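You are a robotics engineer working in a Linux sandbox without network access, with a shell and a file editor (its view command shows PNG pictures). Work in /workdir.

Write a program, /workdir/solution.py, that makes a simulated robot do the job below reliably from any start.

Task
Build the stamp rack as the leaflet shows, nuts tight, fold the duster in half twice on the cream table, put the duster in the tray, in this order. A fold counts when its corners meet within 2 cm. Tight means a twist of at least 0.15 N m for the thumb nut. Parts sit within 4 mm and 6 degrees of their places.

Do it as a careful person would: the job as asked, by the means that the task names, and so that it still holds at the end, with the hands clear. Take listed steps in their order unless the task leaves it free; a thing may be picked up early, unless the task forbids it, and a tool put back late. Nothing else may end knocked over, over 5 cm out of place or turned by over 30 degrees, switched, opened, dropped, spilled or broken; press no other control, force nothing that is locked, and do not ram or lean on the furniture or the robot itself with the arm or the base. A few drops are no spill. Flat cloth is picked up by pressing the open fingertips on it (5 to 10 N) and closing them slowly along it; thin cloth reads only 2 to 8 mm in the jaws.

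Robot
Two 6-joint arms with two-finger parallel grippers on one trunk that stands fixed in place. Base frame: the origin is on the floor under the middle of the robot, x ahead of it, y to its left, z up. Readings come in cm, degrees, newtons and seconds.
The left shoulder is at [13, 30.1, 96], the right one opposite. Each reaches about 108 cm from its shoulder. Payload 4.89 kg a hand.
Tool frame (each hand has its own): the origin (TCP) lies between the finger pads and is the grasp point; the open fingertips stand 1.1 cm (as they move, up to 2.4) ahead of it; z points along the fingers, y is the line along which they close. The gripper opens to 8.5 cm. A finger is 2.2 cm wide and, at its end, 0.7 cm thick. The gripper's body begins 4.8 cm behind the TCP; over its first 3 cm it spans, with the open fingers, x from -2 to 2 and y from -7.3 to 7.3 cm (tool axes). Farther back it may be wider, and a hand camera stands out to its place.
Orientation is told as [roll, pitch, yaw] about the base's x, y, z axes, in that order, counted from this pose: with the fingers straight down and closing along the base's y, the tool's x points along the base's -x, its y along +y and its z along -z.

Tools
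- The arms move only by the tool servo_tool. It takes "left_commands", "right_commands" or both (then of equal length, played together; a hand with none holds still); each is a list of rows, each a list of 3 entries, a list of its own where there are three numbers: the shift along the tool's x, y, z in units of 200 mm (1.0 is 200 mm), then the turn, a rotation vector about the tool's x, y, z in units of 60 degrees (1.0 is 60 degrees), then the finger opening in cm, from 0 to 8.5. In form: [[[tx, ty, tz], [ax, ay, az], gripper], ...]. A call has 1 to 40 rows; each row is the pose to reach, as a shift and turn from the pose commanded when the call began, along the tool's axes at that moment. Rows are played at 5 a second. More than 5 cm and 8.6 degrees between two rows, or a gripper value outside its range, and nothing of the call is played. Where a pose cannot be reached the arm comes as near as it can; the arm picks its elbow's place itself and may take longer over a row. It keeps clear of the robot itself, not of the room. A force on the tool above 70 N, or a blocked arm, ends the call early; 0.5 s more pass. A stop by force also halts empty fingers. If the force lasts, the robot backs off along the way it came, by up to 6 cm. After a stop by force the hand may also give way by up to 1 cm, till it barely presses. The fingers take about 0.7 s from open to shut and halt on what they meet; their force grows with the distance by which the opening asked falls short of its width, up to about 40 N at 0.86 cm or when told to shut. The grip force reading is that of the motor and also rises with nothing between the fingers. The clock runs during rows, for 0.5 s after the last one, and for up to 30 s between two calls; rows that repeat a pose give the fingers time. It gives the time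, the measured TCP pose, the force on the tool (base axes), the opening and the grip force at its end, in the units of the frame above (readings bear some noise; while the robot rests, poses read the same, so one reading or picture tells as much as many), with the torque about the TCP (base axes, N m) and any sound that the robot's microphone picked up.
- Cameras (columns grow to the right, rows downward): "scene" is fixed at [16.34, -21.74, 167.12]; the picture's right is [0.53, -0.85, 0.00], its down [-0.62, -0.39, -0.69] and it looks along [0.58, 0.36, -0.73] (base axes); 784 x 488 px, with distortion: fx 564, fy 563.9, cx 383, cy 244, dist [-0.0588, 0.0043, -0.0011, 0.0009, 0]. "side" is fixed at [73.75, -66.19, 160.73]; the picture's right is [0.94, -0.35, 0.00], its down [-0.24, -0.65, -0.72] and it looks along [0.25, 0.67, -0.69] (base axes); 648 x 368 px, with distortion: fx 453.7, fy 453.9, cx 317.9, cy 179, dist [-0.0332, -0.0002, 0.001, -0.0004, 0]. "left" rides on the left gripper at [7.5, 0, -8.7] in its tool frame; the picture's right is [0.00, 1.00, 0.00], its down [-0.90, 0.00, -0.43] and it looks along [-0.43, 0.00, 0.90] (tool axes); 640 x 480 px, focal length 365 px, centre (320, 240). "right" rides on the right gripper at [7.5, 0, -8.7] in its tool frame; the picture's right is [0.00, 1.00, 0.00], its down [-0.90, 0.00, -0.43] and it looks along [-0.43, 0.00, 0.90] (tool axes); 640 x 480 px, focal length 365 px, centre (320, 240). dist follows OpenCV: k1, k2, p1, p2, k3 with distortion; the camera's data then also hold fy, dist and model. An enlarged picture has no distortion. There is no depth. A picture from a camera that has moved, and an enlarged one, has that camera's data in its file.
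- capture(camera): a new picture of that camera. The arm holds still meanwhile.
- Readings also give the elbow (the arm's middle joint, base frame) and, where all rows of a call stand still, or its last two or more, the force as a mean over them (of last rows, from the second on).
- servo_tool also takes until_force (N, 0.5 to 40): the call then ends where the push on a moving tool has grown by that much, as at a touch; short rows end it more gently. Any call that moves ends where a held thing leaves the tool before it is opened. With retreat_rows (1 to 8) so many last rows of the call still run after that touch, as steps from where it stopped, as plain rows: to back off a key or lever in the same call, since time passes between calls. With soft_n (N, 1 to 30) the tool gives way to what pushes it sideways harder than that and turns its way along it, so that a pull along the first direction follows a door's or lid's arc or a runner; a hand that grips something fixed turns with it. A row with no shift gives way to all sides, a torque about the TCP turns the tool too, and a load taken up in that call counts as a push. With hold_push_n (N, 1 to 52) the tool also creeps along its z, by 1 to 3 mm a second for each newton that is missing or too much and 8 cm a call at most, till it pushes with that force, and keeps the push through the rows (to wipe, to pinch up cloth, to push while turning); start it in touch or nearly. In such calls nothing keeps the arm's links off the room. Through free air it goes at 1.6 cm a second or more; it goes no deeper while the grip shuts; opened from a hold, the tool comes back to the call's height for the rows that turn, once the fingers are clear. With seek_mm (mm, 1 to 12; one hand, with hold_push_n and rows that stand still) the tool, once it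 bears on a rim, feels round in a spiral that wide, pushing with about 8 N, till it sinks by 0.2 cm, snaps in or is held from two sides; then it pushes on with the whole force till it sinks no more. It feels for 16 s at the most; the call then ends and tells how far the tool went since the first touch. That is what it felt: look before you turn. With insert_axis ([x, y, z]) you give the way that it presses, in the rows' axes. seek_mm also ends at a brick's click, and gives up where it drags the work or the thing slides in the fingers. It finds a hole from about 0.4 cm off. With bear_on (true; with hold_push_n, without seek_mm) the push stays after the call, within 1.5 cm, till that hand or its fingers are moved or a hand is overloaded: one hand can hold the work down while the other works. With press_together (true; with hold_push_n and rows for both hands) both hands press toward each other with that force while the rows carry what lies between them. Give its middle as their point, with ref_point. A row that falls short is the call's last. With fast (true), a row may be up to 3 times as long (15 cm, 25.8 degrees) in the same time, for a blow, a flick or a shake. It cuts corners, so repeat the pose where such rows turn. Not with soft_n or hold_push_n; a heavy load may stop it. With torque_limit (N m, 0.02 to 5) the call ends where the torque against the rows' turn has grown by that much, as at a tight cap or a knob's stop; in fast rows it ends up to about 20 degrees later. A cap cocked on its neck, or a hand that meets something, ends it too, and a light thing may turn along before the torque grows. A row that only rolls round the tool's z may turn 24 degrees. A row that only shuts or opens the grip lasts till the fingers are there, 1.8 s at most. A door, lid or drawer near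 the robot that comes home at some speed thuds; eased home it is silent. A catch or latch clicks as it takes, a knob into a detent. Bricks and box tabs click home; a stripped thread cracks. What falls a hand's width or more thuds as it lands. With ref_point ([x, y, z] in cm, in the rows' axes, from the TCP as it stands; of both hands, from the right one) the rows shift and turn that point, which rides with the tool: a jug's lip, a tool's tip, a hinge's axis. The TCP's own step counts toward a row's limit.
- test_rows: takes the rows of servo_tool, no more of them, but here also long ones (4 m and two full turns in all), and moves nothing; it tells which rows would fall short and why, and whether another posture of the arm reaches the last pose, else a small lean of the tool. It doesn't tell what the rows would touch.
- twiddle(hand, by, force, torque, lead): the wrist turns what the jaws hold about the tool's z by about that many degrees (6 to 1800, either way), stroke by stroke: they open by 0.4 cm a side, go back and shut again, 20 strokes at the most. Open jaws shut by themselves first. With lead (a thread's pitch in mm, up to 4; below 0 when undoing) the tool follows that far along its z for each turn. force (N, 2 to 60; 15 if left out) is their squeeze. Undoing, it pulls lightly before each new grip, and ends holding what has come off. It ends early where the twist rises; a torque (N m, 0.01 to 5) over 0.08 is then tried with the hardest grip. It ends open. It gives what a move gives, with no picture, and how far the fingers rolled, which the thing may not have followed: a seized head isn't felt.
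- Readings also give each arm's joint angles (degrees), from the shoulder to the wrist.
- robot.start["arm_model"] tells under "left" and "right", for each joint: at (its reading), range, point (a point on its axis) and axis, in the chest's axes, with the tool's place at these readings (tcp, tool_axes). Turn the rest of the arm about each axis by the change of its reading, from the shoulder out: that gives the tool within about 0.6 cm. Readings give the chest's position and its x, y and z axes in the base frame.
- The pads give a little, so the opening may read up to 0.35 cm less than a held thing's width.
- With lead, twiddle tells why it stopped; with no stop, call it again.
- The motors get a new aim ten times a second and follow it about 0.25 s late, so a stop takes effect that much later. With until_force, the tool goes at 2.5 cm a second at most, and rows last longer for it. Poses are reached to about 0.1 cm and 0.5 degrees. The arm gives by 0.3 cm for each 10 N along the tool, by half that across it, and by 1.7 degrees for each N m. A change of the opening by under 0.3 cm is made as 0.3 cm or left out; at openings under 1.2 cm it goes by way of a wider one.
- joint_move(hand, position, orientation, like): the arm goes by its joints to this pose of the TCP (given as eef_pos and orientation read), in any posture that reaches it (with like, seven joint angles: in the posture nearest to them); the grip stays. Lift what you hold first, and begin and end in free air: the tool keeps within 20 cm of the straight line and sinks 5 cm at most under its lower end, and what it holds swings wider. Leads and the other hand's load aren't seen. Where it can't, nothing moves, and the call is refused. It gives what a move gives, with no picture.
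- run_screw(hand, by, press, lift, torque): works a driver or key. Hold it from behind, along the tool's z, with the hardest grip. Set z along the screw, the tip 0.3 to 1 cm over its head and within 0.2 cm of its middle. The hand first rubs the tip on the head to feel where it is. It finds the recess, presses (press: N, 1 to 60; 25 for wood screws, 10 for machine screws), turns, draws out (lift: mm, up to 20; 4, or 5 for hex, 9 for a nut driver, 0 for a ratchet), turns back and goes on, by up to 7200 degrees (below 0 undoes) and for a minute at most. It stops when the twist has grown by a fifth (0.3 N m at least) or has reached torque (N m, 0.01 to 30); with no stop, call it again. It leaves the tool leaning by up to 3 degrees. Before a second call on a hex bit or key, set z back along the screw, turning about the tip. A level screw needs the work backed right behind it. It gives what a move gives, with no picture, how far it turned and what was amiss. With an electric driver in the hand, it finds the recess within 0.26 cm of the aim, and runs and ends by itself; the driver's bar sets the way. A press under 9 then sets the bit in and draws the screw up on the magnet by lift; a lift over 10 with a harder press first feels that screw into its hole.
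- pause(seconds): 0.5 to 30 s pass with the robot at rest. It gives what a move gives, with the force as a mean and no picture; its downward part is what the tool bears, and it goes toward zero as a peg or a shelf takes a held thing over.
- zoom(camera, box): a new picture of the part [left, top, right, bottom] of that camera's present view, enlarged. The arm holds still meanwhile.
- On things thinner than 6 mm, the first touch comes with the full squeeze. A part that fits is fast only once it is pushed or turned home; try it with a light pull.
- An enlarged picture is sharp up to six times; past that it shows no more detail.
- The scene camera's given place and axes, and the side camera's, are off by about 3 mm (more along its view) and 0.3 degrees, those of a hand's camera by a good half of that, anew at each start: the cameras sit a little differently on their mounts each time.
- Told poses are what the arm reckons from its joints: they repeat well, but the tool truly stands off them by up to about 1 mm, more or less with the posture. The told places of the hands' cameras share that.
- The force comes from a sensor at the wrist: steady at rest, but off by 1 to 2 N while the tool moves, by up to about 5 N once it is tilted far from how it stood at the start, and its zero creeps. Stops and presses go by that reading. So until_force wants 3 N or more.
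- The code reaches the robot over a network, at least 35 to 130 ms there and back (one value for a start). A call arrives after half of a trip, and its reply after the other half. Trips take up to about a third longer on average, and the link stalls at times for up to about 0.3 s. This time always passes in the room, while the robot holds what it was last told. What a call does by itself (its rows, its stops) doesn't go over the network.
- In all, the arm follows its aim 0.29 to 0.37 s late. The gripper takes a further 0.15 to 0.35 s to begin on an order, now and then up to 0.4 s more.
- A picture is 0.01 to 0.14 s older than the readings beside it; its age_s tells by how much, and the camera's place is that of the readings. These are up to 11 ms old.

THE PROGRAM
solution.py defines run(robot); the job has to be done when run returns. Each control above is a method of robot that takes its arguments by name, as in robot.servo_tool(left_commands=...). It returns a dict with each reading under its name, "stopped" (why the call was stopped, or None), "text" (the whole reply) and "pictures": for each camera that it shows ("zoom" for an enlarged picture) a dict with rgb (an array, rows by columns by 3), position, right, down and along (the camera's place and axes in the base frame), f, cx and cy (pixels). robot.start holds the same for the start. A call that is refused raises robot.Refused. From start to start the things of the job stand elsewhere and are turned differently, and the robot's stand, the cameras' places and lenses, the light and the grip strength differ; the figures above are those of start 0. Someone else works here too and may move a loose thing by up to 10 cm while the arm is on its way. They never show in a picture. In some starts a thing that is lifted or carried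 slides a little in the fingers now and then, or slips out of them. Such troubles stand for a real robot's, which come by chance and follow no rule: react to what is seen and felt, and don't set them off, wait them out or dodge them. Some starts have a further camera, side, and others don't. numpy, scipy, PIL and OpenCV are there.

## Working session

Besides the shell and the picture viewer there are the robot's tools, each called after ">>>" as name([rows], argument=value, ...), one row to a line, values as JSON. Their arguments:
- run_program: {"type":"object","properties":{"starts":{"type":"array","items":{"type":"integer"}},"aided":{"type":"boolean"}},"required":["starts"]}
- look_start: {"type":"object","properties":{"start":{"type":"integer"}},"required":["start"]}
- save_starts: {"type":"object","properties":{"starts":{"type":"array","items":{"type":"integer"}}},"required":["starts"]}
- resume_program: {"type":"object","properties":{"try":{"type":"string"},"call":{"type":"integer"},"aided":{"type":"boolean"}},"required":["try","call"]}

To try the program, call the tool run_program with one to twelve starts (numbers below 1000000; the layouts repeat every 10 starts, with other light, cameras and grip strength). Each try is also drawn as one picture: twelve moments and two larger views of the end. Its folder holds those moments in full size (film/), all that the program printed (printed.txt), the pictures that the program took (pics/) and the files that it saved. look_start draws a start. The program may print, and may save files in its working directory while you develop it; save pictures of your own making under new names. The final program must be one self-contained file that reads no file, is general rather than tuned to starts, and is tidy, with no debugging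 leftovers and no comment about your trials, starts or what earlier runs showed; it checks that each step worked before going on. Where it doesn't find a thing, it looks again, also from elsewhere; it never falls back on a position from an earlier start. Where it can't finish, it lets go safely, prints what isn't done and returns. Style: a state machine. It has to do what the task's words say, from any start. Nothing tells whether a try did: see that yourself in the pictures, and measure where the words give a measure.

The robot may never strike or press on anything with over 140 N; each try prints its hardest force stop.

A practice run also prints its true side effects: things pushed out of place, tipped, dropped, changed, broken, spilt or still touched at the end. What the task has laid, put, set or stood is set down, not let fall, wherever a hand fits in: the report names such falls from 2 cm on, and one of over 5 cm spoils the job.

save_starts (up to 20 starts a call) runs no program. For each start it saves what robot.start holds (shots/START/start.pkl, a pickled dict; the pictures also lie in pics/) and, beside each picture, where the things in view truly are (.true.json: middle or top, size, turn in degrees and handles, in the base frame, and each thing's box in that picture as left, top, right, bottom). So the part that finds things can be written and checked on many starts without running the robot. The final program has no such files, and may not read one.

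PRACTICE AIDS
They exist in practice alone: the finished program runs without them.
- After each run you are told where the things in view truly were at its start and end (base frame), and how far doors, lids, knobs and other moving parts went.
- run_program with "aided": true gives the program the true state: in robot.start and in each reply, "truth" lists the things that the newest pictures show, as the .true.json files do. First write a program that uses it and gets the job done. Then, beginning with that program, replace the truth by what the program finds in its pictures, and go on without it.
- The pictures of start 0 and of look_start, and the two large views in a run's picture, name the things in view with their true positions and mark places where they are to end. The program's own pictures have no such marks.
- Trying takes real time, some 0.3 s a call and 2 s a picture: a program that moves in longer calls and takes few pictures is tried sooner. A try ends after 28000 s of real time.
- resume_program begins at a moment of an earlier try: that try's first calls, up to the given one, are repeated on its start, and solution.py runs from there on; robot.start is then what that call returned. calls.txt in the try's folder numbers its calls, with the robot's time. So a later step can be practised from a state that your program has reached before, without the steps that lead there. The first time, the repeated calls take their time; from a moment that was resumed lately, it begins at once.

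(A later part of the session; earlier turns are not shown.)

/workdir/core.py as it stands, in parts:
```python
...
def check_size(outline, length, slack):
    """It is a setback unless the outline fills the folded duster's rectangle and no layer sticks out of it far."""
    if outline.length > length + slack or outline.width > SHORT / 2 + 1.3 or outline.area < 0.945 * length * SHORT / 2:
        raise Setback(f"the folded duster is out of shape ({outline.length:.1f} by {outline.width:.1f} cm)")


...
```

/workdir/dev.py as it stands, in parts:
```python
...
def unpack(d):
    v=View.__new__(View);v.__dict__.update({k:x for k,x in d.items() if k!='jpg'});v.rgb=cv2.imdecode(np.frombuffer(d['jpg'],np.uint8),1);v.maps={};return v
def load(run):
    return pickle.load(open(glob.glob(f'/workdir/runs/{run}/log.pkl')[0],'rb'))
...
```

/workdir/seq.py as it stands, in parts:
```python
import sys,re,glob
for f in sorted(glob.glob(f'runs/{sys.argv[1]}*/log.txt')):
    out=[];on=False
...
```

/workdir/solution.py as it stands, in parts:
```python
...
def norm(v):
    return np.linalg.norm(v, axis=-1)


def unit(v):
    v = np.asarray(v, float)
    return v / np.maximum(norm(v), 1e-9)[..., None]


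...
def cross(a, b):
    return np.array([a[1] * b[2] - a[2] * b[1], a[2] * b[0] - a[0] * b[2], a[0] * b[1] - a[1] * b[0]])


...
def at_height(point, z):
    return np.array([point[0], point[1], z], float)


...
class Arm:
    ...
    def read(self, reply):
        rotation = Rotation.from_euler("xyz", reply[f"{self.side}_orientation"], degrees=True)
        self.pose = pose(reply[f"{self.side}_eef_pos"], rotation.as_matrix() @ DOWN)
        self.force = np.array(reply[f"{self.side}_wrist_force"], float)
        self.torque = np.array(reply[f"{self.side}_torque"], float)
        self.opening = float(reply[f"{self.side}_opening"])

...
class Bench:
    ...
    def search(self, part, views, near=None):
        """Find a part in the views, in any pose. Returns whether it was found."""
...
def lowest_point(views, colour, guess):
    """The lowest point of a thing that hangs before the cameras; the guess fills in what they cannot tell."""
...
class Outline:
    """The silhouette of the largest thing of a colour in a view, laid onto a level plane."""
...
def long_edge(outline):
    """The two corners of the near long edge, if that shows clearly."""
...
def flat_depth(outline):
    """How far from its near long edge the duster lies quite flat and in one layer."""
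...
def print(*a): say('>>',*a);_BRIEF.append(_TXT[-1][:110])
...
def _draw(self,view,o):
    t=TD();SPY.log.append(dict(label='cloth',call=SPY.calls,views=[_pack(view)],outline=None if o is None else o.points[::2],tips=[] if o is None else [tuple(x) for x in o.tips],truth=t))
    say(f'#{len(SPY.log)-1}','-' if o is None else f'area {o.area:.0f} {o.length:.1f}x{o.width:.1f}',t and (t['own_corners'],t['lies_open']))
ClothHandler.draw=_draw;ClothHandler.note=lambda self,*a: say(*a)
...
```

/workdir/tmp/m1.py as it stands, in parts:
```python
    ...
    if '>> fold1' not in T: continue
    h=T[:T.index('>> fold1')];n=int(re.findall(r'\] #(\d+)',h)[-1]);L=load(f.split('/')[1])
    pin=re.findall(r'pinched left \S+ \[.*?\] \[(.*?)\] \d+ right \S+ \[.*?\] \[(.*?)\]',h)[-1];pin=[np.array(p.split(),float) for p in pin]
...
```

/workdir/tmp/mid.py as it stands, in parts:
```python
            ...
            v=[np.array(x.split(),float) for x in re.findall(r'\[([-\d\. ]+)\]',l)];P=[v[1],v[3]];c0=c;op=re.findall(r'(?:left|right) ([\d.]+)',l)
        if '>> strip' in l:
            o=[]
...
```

```bash
cd /workdir && export PYTHONPATH=$PYTHONPATH:/workdir && cat dev.py | head -40; cat > tmp/cat.py <<'E'
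import sys,glob,pickle,re,numpy as np
from dev import *
import solution as S
np.set_printoptions(precision=1,suppress=True)
for f in sorted(glob.glob(f'runs/{sys.argv[1]}*/log.txt')):
    L=pickle.load(open(f.replace('.txt','.pkl'),'rb'));lines=open(f).read().splitlines();ns=[]
    for i,l in enumerate(lines):
        m=re.search(r'\] #(\d+)',l)
        if m: ns.append(int(m.group(1)))
        if '] hang' in l: giver=l.split()[3]
        if '] caught' in l:
            E=[L[n] for n in ns[-3:]];V=[unpack(e['views'][0]) for e in E]
            if not all(e['truth'] for e in E): continue
            C=[np.array(e['truth']['own_corners']) for e in E];k=C[-1][:,2].argmin();c=C[-1][k]
            t0=S.lowest_point(V[1:2],'red',c);t=S.lowest_point(V[1:],'red',c)
            h=S.unit(S.at_height(V[1].tool[:3,2]+V[2].tool[:3,2],0));R=np.array([h,np.cross([0,0,1],h),[0,0,1]])
            nxt=next((x.split('] ',1)[1] for x in lines[i:] if '] hang' in x or '] rel' in x or 'lift_d' in x),'')
            print(f[14:17],'taker','R' if giver=='left' else 'L',ns[-1],'err',R@(t-c),'swing',R@(C[0][k]-c),R@(C[1][k]-c),l.split('] ')[1],'|',nxt[:32])
E
python3 tmp/cat.py 041
```

```text
import sys;sys.path.insert(0,'/workdir')
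from core import *
import pickle,time,glob
from vis import hs,vs
np.set_printoptions(suppress=True,precision=2,linewidth=170)
def draw(view,items,others=(),sc=1,crop=None,flip=True,gain=1):
    im=np.clip(view.rgb[...,::-1]*float(gain),0,255).astype(np.uint8);x0=y0=0
    if crop is not None:
        P,size,out=crop;c=view.project(P);h=size*view.scale(np.array(P))/2;sc=out/(2*h);x0,y0=c-h
    else: out=None
    M=np.array([[sc,0,-x0*sc],[0,sc,-y0*sc]],float);im=cv2.warpAffine(im,M,(out,out) if out else (int(640*sc),int(480*sc)),flags=cv2.INTER_CUBIC)
    for shape,fr in items:
        e=visible_edges(shape,fr,view,[o for o in others if o.pose is not fr],True)
        for p,o in zip(e.pixels,e.outline): cv2.circle(im,tuple(((p-(x0,y0))*sc).round().astype(int).tolist()),0 if sc<=1 else 1,(0,255,0) if o else(0,255,255),-1)
    return np.ascontiguousarray(im[::-1,::-1]) if flip else im
CAMAX=np.array([[0,1,0],[-0.903,0,-0.43],[-0.43,0,0.903]]);CAMAX=unit(CAMAX)
def tool_of(c):
    R=np.array([c['right'],c['down'],c['along']]).T@CAMAX;u,_,vt=np.linalg.svd(R);R=u@vt
    return pose(c['position']-R@CAMERA,R)
def W(c,sh=np.zeros(3),op=8.53,white=None): return View(c,tool_of(c),op,sh,white)
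def unpack(d):
    v=View.__new__(View);v.__dict__.update({k:x for k,x in d.items() if k!='jpg'});v.rgb=cv2.imdecode(np.frombuffer(d['jpg'],np.uint8),1);v.maps={};return v
def load(run):
    return pickle.load(open(glob.glob(f'/workdir/runs/{run}/log.pkl')[0],'rb'))
def bench_at(e):
    b=Bench();b.heaps=e['heaps']
    for p,f,k in zip(b.parts,e['poses'],e['fitted']): p.pose=None if f is None else f.copy();p.fitted=k
    return b,[unpack(v) for v in e['views']],(None if e['part'] is None else b.parts[e['part']])
ST0=pickle.load(open('/workdir/shots/0/start.pkl','rb'));LEFT=Arm('left',ST0);RIGHT=Arm('right',ST0)
def sheet(items,cols=4,sc=.6,out='/workdir/tmp/a.png'):
    ims=[]
    for run,ns in items:
        L=load(run)
        for n in ns:
            b,views,part=bench_at(L[n])
            for v in views:
                im=draw(v,[(p.shape,p.pose) for p in ([part] if part else b.known())],b.known(),sc=1.01)
                im=cv2.resize(im,None,fx=sc,fy=sc,interpolation=cv2.INTER_AREA);cv2.putText(im,f"{run[-3:]} #{n} {L[n]['label']}",(2,12),0,.45,(0,0,255));ims.append(im)
    cv2.imwrite(out,vs([hs(ims[i:i+cols]) for i in range(0,len(ims),cols)]))
130 taker R 5 err [-0.1  0.1  0.2] swing [ 0.8 -0.2  0. ] [ 0.3 -0.1  0. ] caught 0.19 34.15 | hang right [1, 18, 31, 39]
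130 taker L 8 err [0.4 0.4 0.2] swing [ 0.1 -0.3  0. ] [0.1 0.5 0. ] caught 0.12 36.96 | rel [0.  1.3 4.8] [-0.   0.1  1.
130 taker R 27 err [ 0.1 -0.2  0.3] swing [ 0.1 -0.1  0.1] [ 0.1 -0.1  0.1] caught 0.17 33.82 | hang right [1, 14, 30, 36]
130 taker L 30 err [0.1 0.2 0.2] swing [-0.1 -0.1  0. ] [-0.1 -0.   0. ] caught 0.17 34.94 | == lift_duster
130 taker R 36 err [-0.   0.1  0.2] swing [0.1 0.  0. ] [-0.   0.1  0. ] caught 0.12 35.49 | hang right [2, 17, 29, 38]
130 taker L 39 err [-0.3  0.1  0.1] swing [-0.3  0.3  0. ] [-0.   0.1  0. ] caught 0.17 36.71 | rel [0.  1.3 3.1] [0.  0.1 1.5]
130 taker R 71 err [-2.6  1.3  1.6] swing [-0.2  0.   0.1] [0.1 0.  0. ] caught 0.17 30.87 | hang right [4, 12, 31, 34]
130 taker L 74 err [-0.1 -0.4  0.2] swing [-0.1  0.1  0. ] [-0.   0.1  0. ] caught 0.17 32.47 | == lift_duster
130 taker R 79 err [-1.5  0.4  0.2] swing [-0.1  0.2  0. ] [0.1 0.1 0. ] caught 0.19 33.92 | hang right [1, 15, 28, 35]
130 taker L 82 err [-0.1  0.2  0.2] swing [-0.   0.2  0. ] [0. 0. 0.] caught 0.17 33.99 | 
131 taker R 8 err [0.2 0.1 0.3] swing [-0.4  0.3 -0.1] [0.1 0.  0. ] caught 0.16 22.33 | hang right [1, 17, 32, 38]
131 taker L 11 err [0.1 0.2 0.1] swing [ 0.2 -0.   0. ] [0.1 0.  0. ] caught 0.16 37.02 | rel [0.1 1.  1.4] [-0.1  0.2  1.
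132 taker R 5 err [16.7  1.   1.5] swing [-0.   0.1  0. ] [-0.1  0.   0. ] caught 0.00 21.52 | hang left [4, 14, 17, 19]
132 taker R 8 err [0.7 0.4 0.7] swing [-11.5   0.7   9.7] [-1.3  1.5  0.9] caught 0.25 28.88 | hang right [1, 19, 28, 37]
132 taker L 11 err [-0.7 -0.1  0.4] swing [-0.2 -1.2  0.2] [-0.1 -0.2  0. ] caught 0.15 35.36 | rel [0.  1.1 0.8] [-0.1  0.1  1.
133 taker R 11 err [-0.2  0.   0.2] swing [ 0.1  0.2 -0.1] [ 0.   0.  -0.1] caught 0.23 31.72 | hang right [1, 18, 28, 37]
133 taker L 14 err [ 0.  -0.1  0.4] swing [ 0.  -0.1 -0.1] [0. 0. 0.] caught 0.17 35.69 | == lift_duster
133 taker R 20 err [0.3 0.2 0.3] swing [-0.3  0.8  0. ] [-0.1  0.4  0. ] caught 0.17 35.89 | hang right [4, 17, 28, 36]
133 taker L 23 err [-0.3  0.7 -0.1] swing [ 0.   0.  -0.1] [ 0.2 -0.4 -0.1] caught 0.20 34.76 | rel [-0.   1.5  3.6] [-0.   0.1 
133 taker R 35 err [-0.8 -2.3 -0.8] swing [-0.7 -0.3  0. ] [-0.4 -0.2  0. ] caught 0.17 33.65 | hang right [4, 23, 25, 36]
133 taker L 38 err [-0.1 -0.2  0.3] swing [ 0.2 -0.2  0. ] [ 0.   0.  -0.1] caught 0.20 35.05 | rel [-0.   1.4  2.6] [-0.   0.2 
134 taker R 5 err [ 0.  -0.1  0.1] swing [-0.  -0.2 -0.1] [-0.   0.1  0. ] caught 0.15 26.12 | hang right [1, 14, 33, 39]
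134 taker L 8 err [0.  0.1 0.1] swing [-0.   0.1  0. ] [ 0.1 -0.1  0. ] caught 0.15 37.90 | rel [-1.1  0.4  0.8] [-0.1  0.4 
135 taker R 5 err [0.1 0.2 0.5] swing [-0.1  0.   0. ] [-0.1  0.   0. ] caught 0.21 29.72 | hang right [1, 15, 30, 37]
135 taker L 8 err [0.1 0.2 0.1] swing [ 0.2 -0.2  0. ] [-0.1  0.3  0. ] caught 0.88 35.52 | rel [0.1 0.8 3.3] [-0.  -0.1  1.
136 taker R 5 err [0.1 0.2 0.3] swing [0.1 0.  0. ] [ 0.1 -0.   0. ] caught 0.19 32.60 | hang right [2, 19, 27, 37]
136 taker L 8 err [-0.2  0.1  0.1] swing [-0.3 -0.2  0. ] [ 0.1 -0.2  0. ] caught 0.16 36.19 | == lift_duster
136 taker R 14 err [-0.1  0.1  0.2] swing [ 0.1 -0.2  0. ] [0. 0. 0.] caught 0.19 35.20 | hang right [1, 16, 29, 36]
136 taker L 17 err [0.1 0.1 0.1] swing [ 0.  -0.2 -0.1] [-0.1  0.1  0. ] caught 0.19 34.77 | rel [-0.   1.1  3.4] [-0.   0.  
137 taker R 5 err [0.1 0.1 0.2] swing [ 0.2  0.2 -0.1] [ 0.1 -0.1  0. ] caught 0.20 34.55 | hang right [2, 21, 28, 38]
137 taker L 8 err [0.9 0.5 0.3] swing [ 0.1 -0.4  0. ] [0.  0.5 0.1] caught 0.15 36.44 | rel [-0.   0.9  4.6] [-0.   0.1 
138 taker R 5 err [-0.1  0.   0.2] swing [0. 0. 0.] [0. 0. 0.] caught 0.15 27.87 | hang right [1, 16, 30, 39]
138 taker L 8 err [-0.3 -0.1  1.1] swing [-0.1  0.1  0. ] [-0.2 -0.1  0.1] caught 0.15 36.36 | == lift_duster
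138 taker R 22 err [ 8.5 -4.3 -0. ] swing [ 0.1 -0.1  0. ] [0. 0. 0.] caught 0.60 25.57 | hang right [1, 4, 28, 30]
138 taker L 25 err [-0.3  0.5  0.2] swing [0.1 0.  0.1] [0.1 0.  0.1] caught 0.00 28.39 | hang right [1, 4, 28, 30]
138 taker L 28 err [-0.4  0.5  0.6] swing [-1.9  1.8 -0.2] [-0.5  0.3 -0.1] caught 0.33 27.94 | hang left [3, 4, 28, 29]
138 taker R 31 err [-7.1 -3.5 -1.8] swing [0.2 0.2 0. ] [ 0.  -0.1  0. ] caught 0.25 29.49 | hang right [5, 10, 32, 33]
138 taker L 34 err [ 2.1 -0.7  0.9] swing [-1.3  0.4 -0.1] [-0.1  0.1  0. ] caught 0.75 32.01 | == lift_duster
138 taker R 40 err [0.3 0.3 0.2] swing [ 0.1  0.1 -0.1] [ 0.1  0.2 -0.1] caught 0.20 21.44 | hang right [3, 17, 28, 35]
138 taker L 43 err [-1.6 -0.2  1. ] swing [-0.9 -0.4  0. ] [-0.2 -0.   0. ] caught 0.15 33.17 | rel [-0.   2.2  2.1] [-0.  -0.1 
139 taker R 5 err [-0.8  0.4  0.6] swing [ 0.  -0.1  0. ] [ 0.1 -0.   0. ] caught 0.20 26.57 | hang right [3, 17, 27, 34]
139 taker L 8 err [0.1 0.1 0.3] swing [0.5 0.3 0. ] [ 0.2 -0.1  0. ] caught 0.16 32.50 | == lift_duster
139 taker R 13 err [0.2 0.2 0.1] swing [ 0.1 -0.3  0. ] [-0.1  0.3  0. ] caught 0.16 35.52 | hang right [2, 18, 29, 37]
139 taker L 16 err [-0.1  0.1  0.1] swing [-0.   0.4  0. ] [0.1 0.  0. ] caught 0.20 35.92 | rel [-0.1  1.1  3.2] [-0.   0.  
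139 taker R 53 err [ 0.4 -2.7 -0.4] swing [0.  0.1 0. ] [0. 0. 0.] caught 0.20 32.87 | hang right [4, 8, 27, 34]
139 taker L 56 err [ 0.4 -0.2  0.3] swing [0. 0. 0.] [-0.   0.1  0. ] caught 0.20 32.81 | == lift_duster
139 taker R 62 err [ 0.6 -0.5  0.9] swing [0.1 0.  0. ] [-0.1  0.   0. ] caught 0.16 34.84 | hang right [2, 17, 31, 35]
139 taker L 65 err [1.  1.1 0.1] swing [0.  0.3 0. ] [-0.   0.4  0.1] caught 0.23 33.80 | rel [-0.  -0.1  4.7] [-0.1  0.3 
```

```bash
cd /workdir && export PYTHONPATH=$PYTHONPATH:/workdir && cat > tmp/resp.py <<'E'
import sys,glob,pickle,re,numpy as np
from dev import *
import solution as S
np.set_printoptions(precision=1,suppress=True)
for f in sorted(sum([glob.glob(f'runs/{r}*/log.txt') for r in sys.argv[1:]],[])):
    L=None;lines=open(f).read().splitlines();n=0;out=[];first=False
    for i,l in enumerate(lines):
        m=re.search(r'\] #(\d+)',l)
        if m: n=int(m.group(1))
        if '== find_long_edge' in l: first=True
        if '== lift_duster' in l: out.append('|');first=False
        if '] pinched' in l: pin='/'.join(re.findall(r'(?:left|right) (\d\.\d+)',l))
        if '>> strip' in l: out.append('STRIP'+l.split('strip')[1][:28]+' '+pin)
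        if '>> view' in l and int(l.split('view')[1].split()[1])>560:
            L=L or pickle.load(open(f.replace('.txt','.pkl'),'rb'))
            o=S.Outline(unpack(L[n]['views'][0]),'red',74.2);e=S.long_edge(o)
            out.append(('*' if first else f'<{pin}>')+f"{o.area:.0f}:d{S.flat_depth(o):.0f}:"+(f"e{S.norm(e[0].point-e[1].point):.1f}" if e else '-'));first=False
    print(f[5:8],f[14:17],' '.join(out))
E
python3 tmp/resp.py 038 039 040 041; sed -n '/== spread/,+40p' runs/041_start138/log.txt | head -44 | cut -c1-200
```

```text
038 100 | *836:d24:e35.4 STRIP 380 36.4x11.9 [ 1.9  3.5 34 0.2/0.24
038 101 | | *848:d24:e35.5 STRIP 356 36.2x11.2 [ 1.   1.8 34 0.71/0.24
038 102 | *845:d24:e35.0 STRIP 408 36.0x12.1 [ 0.9  1.1 35 0.29/0.24
038 103 | *835:d24:e35.2 STRIP 359 35.9x11.4 [ 0.5  1.4 35 0.24/0.24
038 104 | | *765:d23:e35.2 STRIP 396 36.5x11.7 [ 1.1  3.3 34 0.24/0.24
038 105 | *745:d24:e35.2 <0.16/0.2>847:d24:e34.5 STRIP 354 36.1x11.1 [ 0.5  0.6 34 0.28/0.24
038 106 | *834:d24:e35.1 STRIP 401 35.7x12.1 [ 1.4  2.1 35 0.24/0.24 | | *727:d22:e35.2 <0.16/0.24>741:d24:e34.6
038 107 | *834:d24:e35.3 STRIP 378 35.5x11.3 [ 1.1  2.6 34 0.25/0.25 | |
038 108 | *829:d24:e35.2 STRIP 393 35.7x11.9 [ 0.4  0.4 35 0.28/0.28
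038 109 | | | *838:d24:e35.3 STRIP 391 36.3x12.1 [ 1.3  1.6 35 0.68/0.23 |
039 110 | | *671:d22:e34.9 <0.24/0.24>836:d24:e34.8
039 111 | | |
039 112 | *837:d24:e34.9 STRIP 420 35.8x12.5 [ 0.5  0.8 35 0.24/0.24
039 113 | *855:d24:e35.4 STRIP 422 35.9x12.5 [ 0.5  0.8 35 0.25/0.25 |
039 114 | *842:d24:e35.0 STRIP 427 36.2x12.5 [ 0.8  1.1 34 0.23/0.28
039 115 | *852:d24:e35.4 STRIP 420 36.0x12.4 [ 0.3  0.6 35 0.28/0.24
039 116 | | *836:d24:e35.5 STRIP 422 35.8x12.5 [ 0.6  0.7 35 0.25/0.25
039 117 | *838:d24:e35.0 STRIP 383 35.8x11.7 [ 1.3  1.8 34 0.24/0.84 | | |
039 118 | | *814:d24:e34.7 STRIP 427 37.5x12.6 [ 0.7  1.7 34 1.15/0.29
039 119 | *848:d24:e35.2 STRIP 419 35.9x12.4 [ 1.   1.2 35 0.29/0.29
040 120 | | *676:d21:e35.2 <0.2/0.2>835:d24:e34.7 <0.2/0.24>738:d24:e33.8 <0.24/0.2>842:d24:e34.7 STRIP 418 37.1x12.5 [ 2.2  3.5 32 0.28/0.68 | *831:d24:e34.7 <0.24/0.2>837:d24:e35.0 <0.2/0.28>847:d24:e34.4 STRIP 421 36.0x12.5 [ 0.3  1.  34 0.28/0.28
040 121 | | | *830:d0:- | *653:d20:e35.1 <0.24/0.21>845:d24:e34.8 STRIP 422 38.1x13.4 [ 4.9  5.  31 0.72/0.87 | | | |
040 122 | | *736:d24:e34.8 <0.2/0.24>840:d24:e34.6 STRIP 422 36.0x12.4 [ 0.8  0.9 34 0.28/0.24
040 123 
040 124 | *807:d24:e35.0 STRIP 419 37.7x12.3 [ 2.7  6.8 32 0.28/0.25 | *782:d22:e34.9 <0.25>783:d22:e34.8 | *818:d24:e34.6 STRIP 418 36.1x12.6 [ 1.   2.6 34 0.28/0.25 | |
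040 125 | *749:d24:e35.1 <0.2/0.2>747:d24:e34.6 <0.2/0.2>848:d24:e34.3 STRIP 423 36.3x13.2 [ 0.8  3.2 33 0.25/0.28 | | | | | *688:d22:e34.7 <0.25/0.2>737:d0:- | |
040 126 | | *746:d24:e35.3 <0.2/0.23>847:d24:e35.1 | | | *828:d24:e35.2 <0.23/0.2>840:d0:- |
040 127 | *800:d24:e34.9 STRIP 402 36.2x12.7 [ 4.5  5.6 34 0.27/0.32 | *657:d8:e34.9 <0.24/0.2>836:d24:e34.6 <0.2/0.24>736:d0:- | | *811:d24:e35.1
040 128 | *846:d24:e35.5 STRIP 423 36.1x12.5 [ 0.3  0.3 35 0.27/0.24
040 129 | | | | *816:d18:e35.3 | | *839:d24:e35.7 <0.2/0.2>842:d24:e34.5 <0.2/0.2>843:d24:e34.4
041 130 | *776:d0:e32.4 <0.17>776:d0:e32.4 | | *779:d0:e32.2 <0.29/0.31>663:d0:e31.1 <0.24/0.17>771:d0:- | |
041 131 | | *845:d24:e35.1 STRIP 423 36.0x12.5 [ 0.7  1.4 35 0.24/0.24
041 132 | *695:d20:e35.1 STRIP 421 36.4x12.6 [ 2.5 11.6 33 0.53/0.25
041 133 | | | *765:d0:e32.2 | *809:d24:e34.8 STRIP 417 35.8x12.4 [ 0.9  1.2 34 0.23/0.29
041 134 | *842:d24:e34.9 STRIP 424 35.9x12.5 [ 0.7  1.2 35 0.36/0.32
041 135 | *746:d24:e35.0 STRIP 422 36.1x12.5 [ 0.8  0.9 35 0.38/0.49
041 136 | | *834:d24:e35.2 STRIP 423 36.2x12.5 [ 0.7  0.9 35 0.48/0.32
041 137 | *846:d24:e35.0 STRIP 425 36.1x12.5 [ 0.7  1.1 35 0.25/0.25
041 138 | | | | *678:d20:e34.9
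041 139 | | *779:d0:e32.6 <0.36/0.16>686:d0:e31.5 <0.23/0.16>774:d0:e31.6 <0.23/0.16>683:d0:- | |
[76 142s] == spread
[78 146s] #11 area 296 25.9x22.1 ([[68.9, 22.8, 74.1], [81.6, 52.3, 77.3], [63.6, 38.1, 74.1], [85.7, 10.6, 74.2]], 0.57)
[79 148s] carry left 0.15 [-0.1 -0.2  0. ] 
[80 150s] touch right [-0.3 -0.1  1.5] [-0.04 -0.01  0.01] [-0.02 -0.02 -0.07] [11.91  1.92 -0.  ]
[81 155s] pinched right 0.05 [-3.   0.   7.9] [71.87 23.68 76.6 ] 12
[82 156s] !! stopped in row 4 (right hand): the held thing left the tool; the commanded pose is now the measured one
[83 158s] carry left 0.15 [ 0.3 -0.1 -0.3] right 0.0 [-0.3  0.2  1. ] 
[83 158s] >> spread: the duster is not in the fingers
[83 158s] == set_duster_down
[85 170s] carry left 0.15 [0.3 0.3 0.6] 
[87 176s] carry 
[87 176s] == find_tray
[89 180s] tray [76.46 -5.16 76.  ] 21.00 0.99
[89 180s] #12 - ([[70.5, 34.1, 74.9], [84.6, 32.6, 76.2], [77.3, 29.3, 74.1], [69.8, 26.0, 74.1]], 0.25)
[89 180s] == inspect_duster
[91 184s] #13 area 206 16.6x16.4 ([[70.5, 34.1, 74.9], [84.6, 32.6, 76.2], [77.3, 29.3, 74.1], [69.8, 26.0, 74.1]], 0.25)
[93 186s] #14 area 211 17.2x16.4 ([[70.5, 34.1, 74.9], [84.6, 32.6, 76.2], [77.3, 29.3, 74.1], [69.8, 26.0, 74.1]], 0.25)
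[93 186s] >> view 0 211 17.2x16.4 [ 8.2  8.2  8.3  8.4 14.2 16.3]
[93 186s] == lift_duster
[95 190s] #15 area 166 19.7x14.7 ([[70.5, 34.1, 74.9], [84.6, 32.6, 76.2], [77.3, 29.3, 74.1], [69.8, 26.0, 74.1]], 0.25)
[96 192s] carry 
[97 193s] touch left [-0.1 -0.1  6.2] [-0.01 -0.14  0.  ] [ 0.08 -0.07  0.09] [-0.27 -0.42  0.  ]
[98 205s] pinched left 0.05 [ 1.5 -0.1  8.1] [71.83 30.93 76.73] 0
[99 206s] carry left 0.05 [-0.1  0.3  0.1] 
[100 208s] carry left 0.05 [ 0.   0.2 -0.3] 
[100 208s] == catch_corner
[101 211s] carry left 0.05 [ 0.7 -0.2 -1.7] 
[102 211s] hang left [56, 57, 57, 57]
[104 215s] #16 - ([[68.0, 32.4, 75.4], [82.2, 33.4, 76.2], [75.6, 28.9, 74.1], [69.2, 25.1, 74.2]], 0.25)
[104 215s] >> catch_corner: nothing large and red is in sight
[104 215s] == set_duster_down
[106 224s] carry left 0.05 [0.2 0.4 0. ] 
[108 230s] carry 
[108 230s] == find_tray
[110 234s] tray [76.46 -5.16 76.  ] 21.00 0.99
[110 234s] #17 - ([[68.0, 32.4, 75.4], [81.0, 33.6, 76.1], [75.6, 28.9, 74.1], [69.2, 25.1, 74.2]], 0.25)
[110 234s] == inspect_duster
[112 237s] #18 area 208 16.7x16.7 ([[68.0, 32.4, 75.4], [81.0, 33.6, 76.1], [75.6, 28.9, 74.1], [69.2, 25.1, 74.2]], 0.25)
[112 237s] >> view 0 208 16.7x16.7 [ 7.4  7.4  7.5  8.5 13.1 14.7]
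[112 237s] == lift_duster
[114 241s] #19 area 176 17.2x14.3 ([[68.0, 32.4, 75.4], [81.0, 33.6, 76.1], [75.6, 28.9, 74.1], [69.2, 25.1, 74.2]], 0.25)
[236 509s] == spread
[238 514s] #46 area 226 23.4x16.8 ([[81.6, 52.3, 77.7], [66.8, 22.3, 74.1], [87.3, 9.8, 74.4], [70.2, 39.7, 74.1]], 0.54)
[239 516s] carry left 0.15 [-0.2 -0.2 -0.2] 
```

```bash
cd /workdir && ls runs/040_start120 tmp/src039; diff <(sed -n '/def catch/,/def let_go/p' tmp/src039/80_cloth.py) <(sed -n '/def catch/,/def let_go/p' src/80_cloth.py); diff <(sed -n '/def let_go/,$p' tmp/src039/80_cloth.py) <(sed -n '/def let_go/,$p' src/80_cloth.py); for r in 038 039 040 041; do echo $r; grep -h -B3 "] hems" runs/${r}_start*/log.txt | grep " area " | sed 's/.*(\[\[/[[/; s/\]\],.*/]]/' | python3 -c "
import sys,numpy as np
print([round(max(eval(l),key=lambda c:c[1])[2]-76.8,1) for l in sys.stdin])"; done
```

```text
runs/040_start120:
calls.txt
film
film.png
log.pkl
log.txt
pics
printed.txt
solution.py

tmp/src039:
00_head.py
10_geom.py
15_shapes.py
20_arm.py
30_vision.py
40_bench.py
50_plan.py
60_handling.py
70_rack.py
75_outline.py
80_cloth.py
85_fold.py
90_job.py
3c3
<         tip, views = at_height(self.other(arm).tip, TABLE + 36), []
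---
>         tip, views = at_height(self.other(arm).tip, TABLE + 37), []
4a5
>         self.watch(arms)  #DEV
5a7
>         self.watch(arms)  #DEV
81a84
>     def watch(self, *a): pass  #DEV
038
[1.0, 1.5, 0.9, 2.7, -1.3, 1.2, 2.5, 1.3, 2.9, 1.5, -1.4, -0.7, 2.5, 1.5, 2.0, 1.9]
039
[1.2, 1.1, 1.8, 1.5, -1.5, -1.2, 0.9, 0.8, 2.8, 2.0]
040
[1.4, 2.4, 0.2, -1.5, 0.5, -1.4, 0.9, 0.7, -0.8, 1.8, 2.7, -0.3, 1.0, -0.6, -0.8, 0.8, -1.0, -0.1, 0.4, -0.5, -1.2, 1.7, -1.9, 2.4, 1.3, 1.4]
041
[3.6, -1.9, 1.9, -1.4, 1.8, 2.4, 1.3, -0.5, 2.2, -0.5, 2.2, 2.9, 0.5, 0.9, 2.0, 2.3, 3.5]
```

```bash
cd /workdir && diff <(sed -n '/- handling cloth/,/^def run/p' runs/040_start120/solution.py) <(sed -n '/- handling cloth/,/^def run/p' runs/041_start130/solution.py) | cut -c1-170
```

```text
163c163
<                 gaps = [first] * 5 + list(np.linspace(first, min(first, 0.9), 11)) + [0.0]
---
>                 gaps = [first] * 5 + list(np.linspace(first, 1.3 * (first > 1.3), 10)) + [0.0] * 6
175,176c175,176
<     def take(self, pinches, within=3.0):
<         """Go to the pinches, set them right by a look from close by, and make them."""
---
>     def hover(self, pinches, within):
>         """Go over the pinches. Returns them as set right by a look from close by."""
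179,180c179,180
<         self.pinch({arm: pinch._replace(mark=self.outline(self.rig.look(arm)).tip_near(pinch.mark, within).point)
<                     for arm, pinch in pinches.items()})
---
>         return {arm: pinch._replace(mark=self.outline(self.rig.look(arm)).tip_near(pinch.mark, within).point)
>                 for arm, pinch in pinches.items()}
208c208
<         tip, views = at_height(self.other(arm).tip, TABLE + 29), []
---
>         tip, views = at_height(self.other(arm).tip, TABLE + 37), []
232a233
>         self.watch(arms)  #DEV
233a235
>         self.watch(arms)  #DEV
309a312
>     def watch(self, *a): pass  #DEV
316a320,321
> # Beyond this depth the open duster may be turned over: that falls out when it hangs.
> FLAT_ENOUGH = 17.0
334c339
<     if edge is None or outline.area < 0.9 * LONG * SHORT:
---
>     if edge is None or outline.area < 0.74 * LONG * SHORT:
337c342
<     if norm(a.point - b.point) < LONG - 1.3 or outline.bend(a, b)[1] > 1.5:
---
>     if norm(a.point - b.point) < LONG - 2.0 or outline.bend(a, b)[1] > 2.0:
340c345
<         if max(abs(outline.depth(tip.point + reach * outline.across(a, b))) for tip in edge) > 1.6:
---
>         if max(abs(outline.depth(tip.point + reach * outline.across(a, b))) for tip in edge) > 1.5 + reach / 25:
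344a350,367
> def crease_ends(outline, front):
>     """The middles of the open duster's left and right edge.
> 
>     They are measured from both long edges, or from the one that neither is turned over nor hangs off the table.
>     """
>     a, b = long_edge(outline)
>     along, across, length = unit(b.point - a.point), outline.across(a, b), norm(b.point - a.point)
>     runs, depths = ((outline.points - a.point) @ np.c_[along, across]).T
>     columns, middles = np.arange(4, length - 3.9), []
>     for column in columns:
>         near, *_, far = sorted(depths[np.abs(runs - column) < 0.15])
>         hangs = far - near > SHORT - 2.4 and (a.point + column * along + near * across)[0] < front - 0.5
>         share = 0.5 if far - near > SHORT - 0.5 else float(hangs)
>         middles.append(near + SHORT / 2 + share * (far - near - SHORT))
>     crease = np.polynomial.Polynomial.fit(columns, middles, 2)
>     return [a.point + run * along + crease(np.clip(run, 2, length - 2)) * across for run in (0, length)]
> 
> 
390c413
<         self.take({arm: pinch}, 4.0)
---
>         self.pinch(self.hover({arm: pinch}, 4.0))
410a434,437
>     def holds_diagonal(self):
>         """Draw the duster taut if the hands may be holding opposite corners. Returns whether they are."""
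>         return self.span > LONG - 4 and self.stretch(29, 42) > LONG + 4
> 
413c440
<         self.draw_on(self.stretch(29, 42) - 0.3, 23)
---
>         self.draw_on(self.span + 0.3, 23)
439c466
<         self.take(pinches)
---
>         self.pinch(self.hover(pinches, 3.0))
471,475c498,503
<         across, pinches = outline.across(a, b), {}
<         for arm, tip, other, spins in ((self.left, a, b, (0,)), (self.right, b, a, (0, 180))):
<             inward, inset = unit(other.point - tip.point), 1.8 - outline.depth(tip.point + SHORT / 2 * across)
<             pinches[arm] = Pinch(tip.point, SHORT / 2 * across + inset * inward, inward, spins)
<         self.take(pinches, 2.0)
---
>         ends, pinches = crease_ends(outline, self.front), {}
>         for arm, tip, end, spins in zip(self.arms, (a, b), ends, ((0,), (0, 180))):
>             inward = unit(np.mean(ends, 0) - end)
>             pinches[arm] = Pinch(tip.point, end - tip.point + (1.8 - outline.depth(end)) * inward, inward, spins)
>         self.hover(pinches, 2.5)
>         self.pinch(pinches)
490c518
<         self.note("ends", np.array(self.ends(outline))[:, 0] - self.front)  #DEV
---
>         self.note("ends", np.array(self.ends(outline))[:, 0] - self.front, np.diff(np.array(self.ends(outline))[:, 1]))  #DEV
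588,589c616
<         for arm in (rig.left, rig.right):
<             rig.calibrate(arm)
---
>         rig.calibrate(rig.right)
590a618
>         rig.calibrate(rig.left)
626c654
<         self.fallback, self.patience, self.setbacks = self.measure_table, 20, 0
---
>         self.fallback, self.patience, self.setbacks = self.measure_table, 30, 0
649,650c677,678
<         if flat_depth(self.outline) >= (SHORT if self.pinches and self.spreads < 3 else SHORT - 4):
<             return self.smooth
---
>         if flat_depth(self.outline) > FLAT_ENOUGH:
>             return self.smooth if self.outline.area > 0.92 * LONG * SHORT else self.fold_once
665c693
<         if self.catches > 6:
---
>         if self.catches > 5:
672c700
<         if self.catches > 1 and folder.span > (LONG - 0.5 if self.catches < 5 else SHORT):
---
>         if self.catches > 1 and folder.holds_diagonal():
699c727
<         return self.fold_once if flat_depth(self.outline) >= SHORT - 4 else self.inspect_duster
---
>         return self.fold_once if flat_depth(self.outline) > FLAT_ENOUGH else self.inspect_duster
```

```bash
cd /workdir && cat runs/03[89]_start*/log.txt runs/04[01]_start*/log.txt | grep "] carry" | grep -oE "(left|right) 0\.[01][0-9]* " | awk '{print $2}' | sort | uniq -c | tr '\n' ';'; grep -E "carry.*(left|right) 0\.0[5-9] " runs/03[89]_start*/log.txt runs/04[01]_start*/log.txt | cut -c1-130 | head -30; sed -n '/== lift_duster/,+24p' runs/041_start133/log.txt | head -24 | cut -c1-180;  sed -n '/== lift_duster/,+8p' runs/041_start131/log.txt | head -9 | cut -c1-180; sed -n 9,26p runs/041_start132/log.txt | cut -c1-180
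```

```text
     10 0.0;      4 0.05;      4 0.08;      4 0.11;     53 0.12;     11 0.13;     18 0.14;    211 0.15;    421 0.16;    270 0.17;     88 0.19;runs/041_start138/log.txt:[99 206s] carry left 0.05 [-0.1  0.3  0.1] 
runs/041_start138/log.txt:[100 208s] carry left 0.05 [ 0.   0.2 -0.3] 
runs/041_start138/log.txt:[101 211s] carry left 0.05 [ 0.7 -0.2 -1.7] 
runs/041_start138/log.txt:[106 224s] carry left 0.05 [0.2 0.4 0. ] 
runs/041_start139/log.txt:[161 333s] carry left 0.23 [-1.3  0.1  0.4] right 0.08 [-0.1 -0.1 -1. ] 
runs/041_start139/log.txt:[163 338s] carry left 0.23 [-1.1 -0.8 -0.8] right 0.08 [0.9 0.3 0. ] 
runs/041_start139/log.txt:[164 343s] carry left 0.23 [-1.7 -1.9 -0.2] right 0.08 [ 0.5  2.  -0.3] 
runs/041_start139/log.txt:[165 347s] carry left 0.23 [-0.9 -2.9  0.5] right 0.08 [ 0.1  2.3 -0.1] 
[38 64s] == lift_duster
[40 68s] #2 area 235 20.7x20.0 ([[87.4, 2.7, 74.1], [84.5, 14.2, 76.2], [95.0, 18.3, 74.1], [104.7, 8.1, 74.5]], 0.36)
[41 69s] carry 
[42 71s] touch left [0.1 0.5 2.5] [-0.09  0.02  0.  ] [ 0.07 -0.03  0.26] [ 0.12  0.08 -0.  ]
[43 77s] pinched left 1.07 [ 1.4 -0.5  7.4] [88.19 13.36 76.93] 1
[44 78s] carry left 0.99 [ 0.2  0.  -0.8] 
[45 80s] carry left 0.99 [ 0.6 -0.2 -0.9] 
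[45 80s] == catch_corner
[46 84s] carry left 0.99 [-0.4 -0.6 -0.6] 
[47 84s] hang left [4, 15, 22, 25]
[49 87s] #3 - ([[78.2, 9.4, 108.9], [77.3, 10.6, 133.4], [82.2, 11.0, 117.4], [76.6, 1.1, 107.2]], 0.13)
[51 89s] #4 - ([[78.3, 9.4, 108.9], [77.3, 10.6, 133.3], [82.1, 11.0, 117.4], [76.8, 1.2, 107.2]], 0.13)
[53 91s] #5 - ([[78.3, 9.4, 108.9], [77.3, 10.5, 133.3], [82.2, 10.8, 117.4], [76.8, 1.0, 107.2]], 0.13)
[53 91s] >> catch_corner: the hand cannot get at the duster's lowest tip
[53 91s] == set_duster_down
[55 100s] carry left 0.99 [-0.1  0.   0.2] 
[57 104s] carry 
[57 104s] == find_tray
[59 108s] tray [ 85.13 -16.8   76.  ] 12.00 0.98
[59 108s] #6 - ([[78.5, 21.5, 74.1], [87.3, 20.1, 79.5], [84.0, 23.8, 74.1], [78.6, 10.0, 74.1]], 0.3)
[59 108s] == inspect_duster
[61 111s] #7 area 254 20.9x16.1 ([[78.5, 21.5, 74.1], [87.3, 20.1, 79.5], [84.0, 23.8, 74.1], [78.6, 10.0, 74.1]], 0.3)
[61 111s] >> view 0 254 20.9x16.1 [ 6.   7.3 10.4 11.5 14.4 14.8]
[61 111s] == lift_duster
[29 50s] == lift_duster
[31 54s] #2 area 193 24.0x13.4 ([[77.2, 2.0, 74.1], [75.5, 13.2, 75.9], [88.6, 15.6, 74.1], [93.4, 7.1, 74.4]], 0.29)
[32 55s] carry 
[33 57s] touch left [-0.6  0.1  3.9] [ 0.04 -0.05  0.02] [0.04 0.02 0.03] [ 0.22 -0.02  0.  ]
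[34 63s] pinched left 0.04 [-0.3  2.1  8.5] [90.61  8.75 76.6 ] 0
[35 65s] carry left 0.0 [-0.2 -0.7 -0.4] 
[35 65s] >> lift_duster: the duster is not in the fingers
[35 65s] == set_duster_down
[36 69s] == find_tray
[19 20s] >> view 0 244 18.9x16.6 [11.1 11.8 13.  13.8 16.5 18.5]
[19 20s] == lift_duster
[21 24s] #2 area 193 19.2x18.9 ([[78.9, 2.6, 74.1], [79.4, 14.1, 76.5], [92.1, 12.5, 74.1], [92.6, 1.4, 74.2]], 0.29)
[22 26s] carry 
[23 28s] touch left [-0.7  0.   1.4] [-0.01 -0.03  0.  ] [0.03 0.01 0.16] [-0.31  0.06  0.  ]
[24 35s] pinched left 0.93 [1.4 0.6 8.5] [82.82 12.28 76.74] 0
[25 36s] carry left 0.87 [ 0.1 -0.6 -0.5] 
[26 38s] carry left 0.87 [-0.1 -0.5 -1.4] 
[26 38s] == catch_corner
[27 41s] carry left 0.84 [-0.2  0.1 -1.9] 
[28 41s] hang left [4, 14, 18, 19]
[30 45s] #3 - ([[73.7, 10.9, 113.6], [76.7, 16.4, 133.2], [79.0, 13.8, 117.2], [76.3, 5.4, 113.2]], 0.16)
[32 47s] #4 - ([[73.7, 10.9, 113.6], [76.7, 16.4, 133.2], [79.0, 13.8, 117.2], [76.3, 5.3, 113.2]], 0.16)
[34 49s] #5 - ([[73.7, 10.8, 113.6], [76.7, 16.4, 133.2], [79.1, 13.7, 117.2], [76.4, 5.3, 113.2]], 0.16)
[35 52s] carry left 0.84 [-0.3  0.3 -1.6] 
[36 55s] caught 0.00 21.52
[37 57s] == catch_corner
[38 58s] carry left 0.84 [ 0.   0.3 -1.5] 
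```

```bash
cd /workdir && for f in runs/039_start*/log.txt runs/04[01]_start*/log.txt; do grep -E ">> strip|>> packet|>> tray|clamped|] ends|>> fold_twice|>> stow|>> fold_once" $f | sed -E 's/^\[[0-9]+ [0-9]+s\] //; s/>> //; s/(clamped [0-9]+ [0-9.]+).*/\1/; s/(strip[^[]*\[ *[0-9.]+ +[0-9.]+).*/\1]/; s/\[([0-9. ]+) ([0-9.]+) ?\]$/[..\2]/; s/the folded duster is//; s/the duster.s//' | tr '\n' '|' | sed "s/|strip/\n    strip/g; s#^#${f:5:3} ${f:14:3} #"; echo; done | cut -c1-260
```

```text
039 112 strip 420 35.8x12.5 [..0.8]|ends [-1.   -2.15]|clamped 0 0.24|packet 217 17.8x12.9 [..0.6]|clamped 0 0.44|tray 211 17.5x12.6 [..0.6]|
039 113 strip 422 35.9x12.5 [..0.8]|ends [-1.19 -1.8 ]|clamped 0 0.28|packet 220 18.0x12.9 [..0.8]|clamped 0 0.40|stow:  corners do not all lie together|
039 114 strip 427 36.2x12.5 [..1.1]|ends [-1.19 -1.84]|clamped 0 0.28|packet 219 18.1x12.8 [..1.3]|clamped 0 0.48|tray 212 17.8x12.7 [..1.2]|
039 115 strip 420 36.0x12.4 [..0.6]|ends [-1.37 -1.28]|clamped 0 0.32|packet 217 17.7x12.7 [..1.]|clamped 0 0.48|tray 213 17.5x12.7 [..0.8]|
039 116 strip 422 35.8x12.5 [..0.7]|ends [-1.09 -1.32]|clamped 0 0.43|packet 218 17.8x12.8 [..1.1]|clamped 0 0.43|tray 216 17.6x12.8 [..1.2]|
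039 117 strip 383 35.8x11.7 [..1.8]|ends [ 0.67 -0.99]|clamped 5 0.24|packet 231 19.0x13.0 [..3.5]|clamped 0 0.19|stow:  corners do not all lie together|
039 118 strip 427 37.5x12.6 [..1.7]|ends [-1.37 -2.09]|clamped 30 3.78|packet 218 17.8x12.9 [..1.5]|clamped 0 0.61|tray 217 17.8x12.8 [..1.6]|
039 119 strip 419 35.9x12.4 [..1.2]|ends [-1.09 -1.59]|clamped 0 1.28|packet 220 18.0x13.0 [..1.5]|clamped 0 0.48|tray 213 17.6x12.8 [..1.3]|
040 120 strip 418 37.1x12.5 [..3.5]|ends [-0.89 -1.58]|clamped 15 0.48|packet 219 18.0x13.0 [..3.5]|clamped 0 0.60|tray 233 17.8x14.4 [..2.6]|stow:  out of shape (17.8 by 14.4 cm)
    strip 421 36.0x12.5 [..1.]|ends [-1.31 -1.2 ]|clamped 10 0.52|packet 219 17.9x12.9 [..2.]|clamped 0 0.64|tray 220 17.9x12.9 [..1.7]|
040 121 strip 422 38.1x13.4 [..5.]|ends [-2.29 -0.49]|clamped 0 0.21|packet 241 20.0x13.9 [..9.9]|fold_twice:  out of shape (20.0 by 13.9 cm)|
040 122 strip 422 36.0x12.4 [..0.9]|ends [-0.96 -1.83]|clamped 0 0.28|packet 213 17.6x12.8 [..1.1]|clamped 0 0.48|tray 214 17.7x12.8 [..1.1]|

040 124 strip 419 37.7x12.3 [..6.8]|ends [-0.97 -0.75]|clamped 0 0.20|packet 234 19.3x14.8 [..7.]|fold_twice:  out of shape (19.3 by 14.8 cm)
    strip 418 36.1x12.6 [..2.6]|ends [-1.35 -1.63]|clamped 0 0.17|packet 238 18.2x14.4 [..9.5]|fold_twice:  out of shape (18.2 by 14.4 cm)|
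040 125 strip 423 36.3x13.2 [..3.2]|ends [-2.25 -1.88]|clamped 0 0.48|packet 222 18.2x13.5 [..3.4]|fold_twice:  out of shape (18.2 by 13.5 cm)|
040 126 fold_once: the hand stopped on its way (stopped in row 4 (right hand): the held thing left the tool; the commanded pose is now the measured one)|
040 127 strip 402 36.2x12.7 [..5.6]|ends [-1.52 -1.8 ]|fold_once:  out of shape (36.2 by 12.7 cm)|
040 128 strip 423 36.1x12.5 [..0.3]|ends [-1.3  -1.94]|clamped 30 0.27|packet 214 17.7x12.7 [..1.]|clamped 0 0.45|tray 209 17.6x12.8 [..1.2]|


041 131 strip 423 36.0x12.5 [..1.4]|ends [-1.34 -1.74] [35.64]|clamped 0 0.24|packet 217 17.9x12.7 [..1.4]|clamped 0 0.48|tray 218 17.8x12.8 [..0.9]|
041 132 strip 421 36.4x12.6 [..11.6]|ends [-1.53 -1.81] [35.72]|clamped 0 0.15|fold_twice:  corners do not all lie together|
041 133 strip 417 35.8x12.4 [..1.2]|ends [-1.24 -1.64] [35.88]|clamped 0 0.49|packet 216 17.9x12.9 [..1.3]|clamped 0 0.52|tray 206 17.6x12.8 [..0.8]|
041 134 strip 424 35.9x12.5 [..1.2]|ends [-1.37 -1.84] [35.74]|clamped 0 0.32|packet 219 18.0x12.8 [..1.1]|clamped 0 0.65|tray 215 17.8x12.8 [..0.7]|
041 135 strip 422 36.1x12.5 [..0.9]|ends [-1.3  -1.81] [35.69]|clamped 0 0.49|packet 213 17.7x12.6 [..1.4]|clamped 0 0.49|tray 215 17.6x12.9 [..1.3]|
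041 136 strip 423 36.2x12.5 [..0.9]|ends [-1.28 -1.74] [36.14]|clamped 0 0.32|packet 218 17.8x12.7 [..0.9]|clamped 0 0.51|tray 219 17.7x13.0 [..1.2]|
041 137 strip 425 36.1x12.5 [..1.1]|ends [-1.14 -1.79] [36.02]|clamped 5 0.28|packet 220 17.9x12.8 [..0.9]|clamped 0 0.47|tray 217 17.7x13.0 [..1.]|
```

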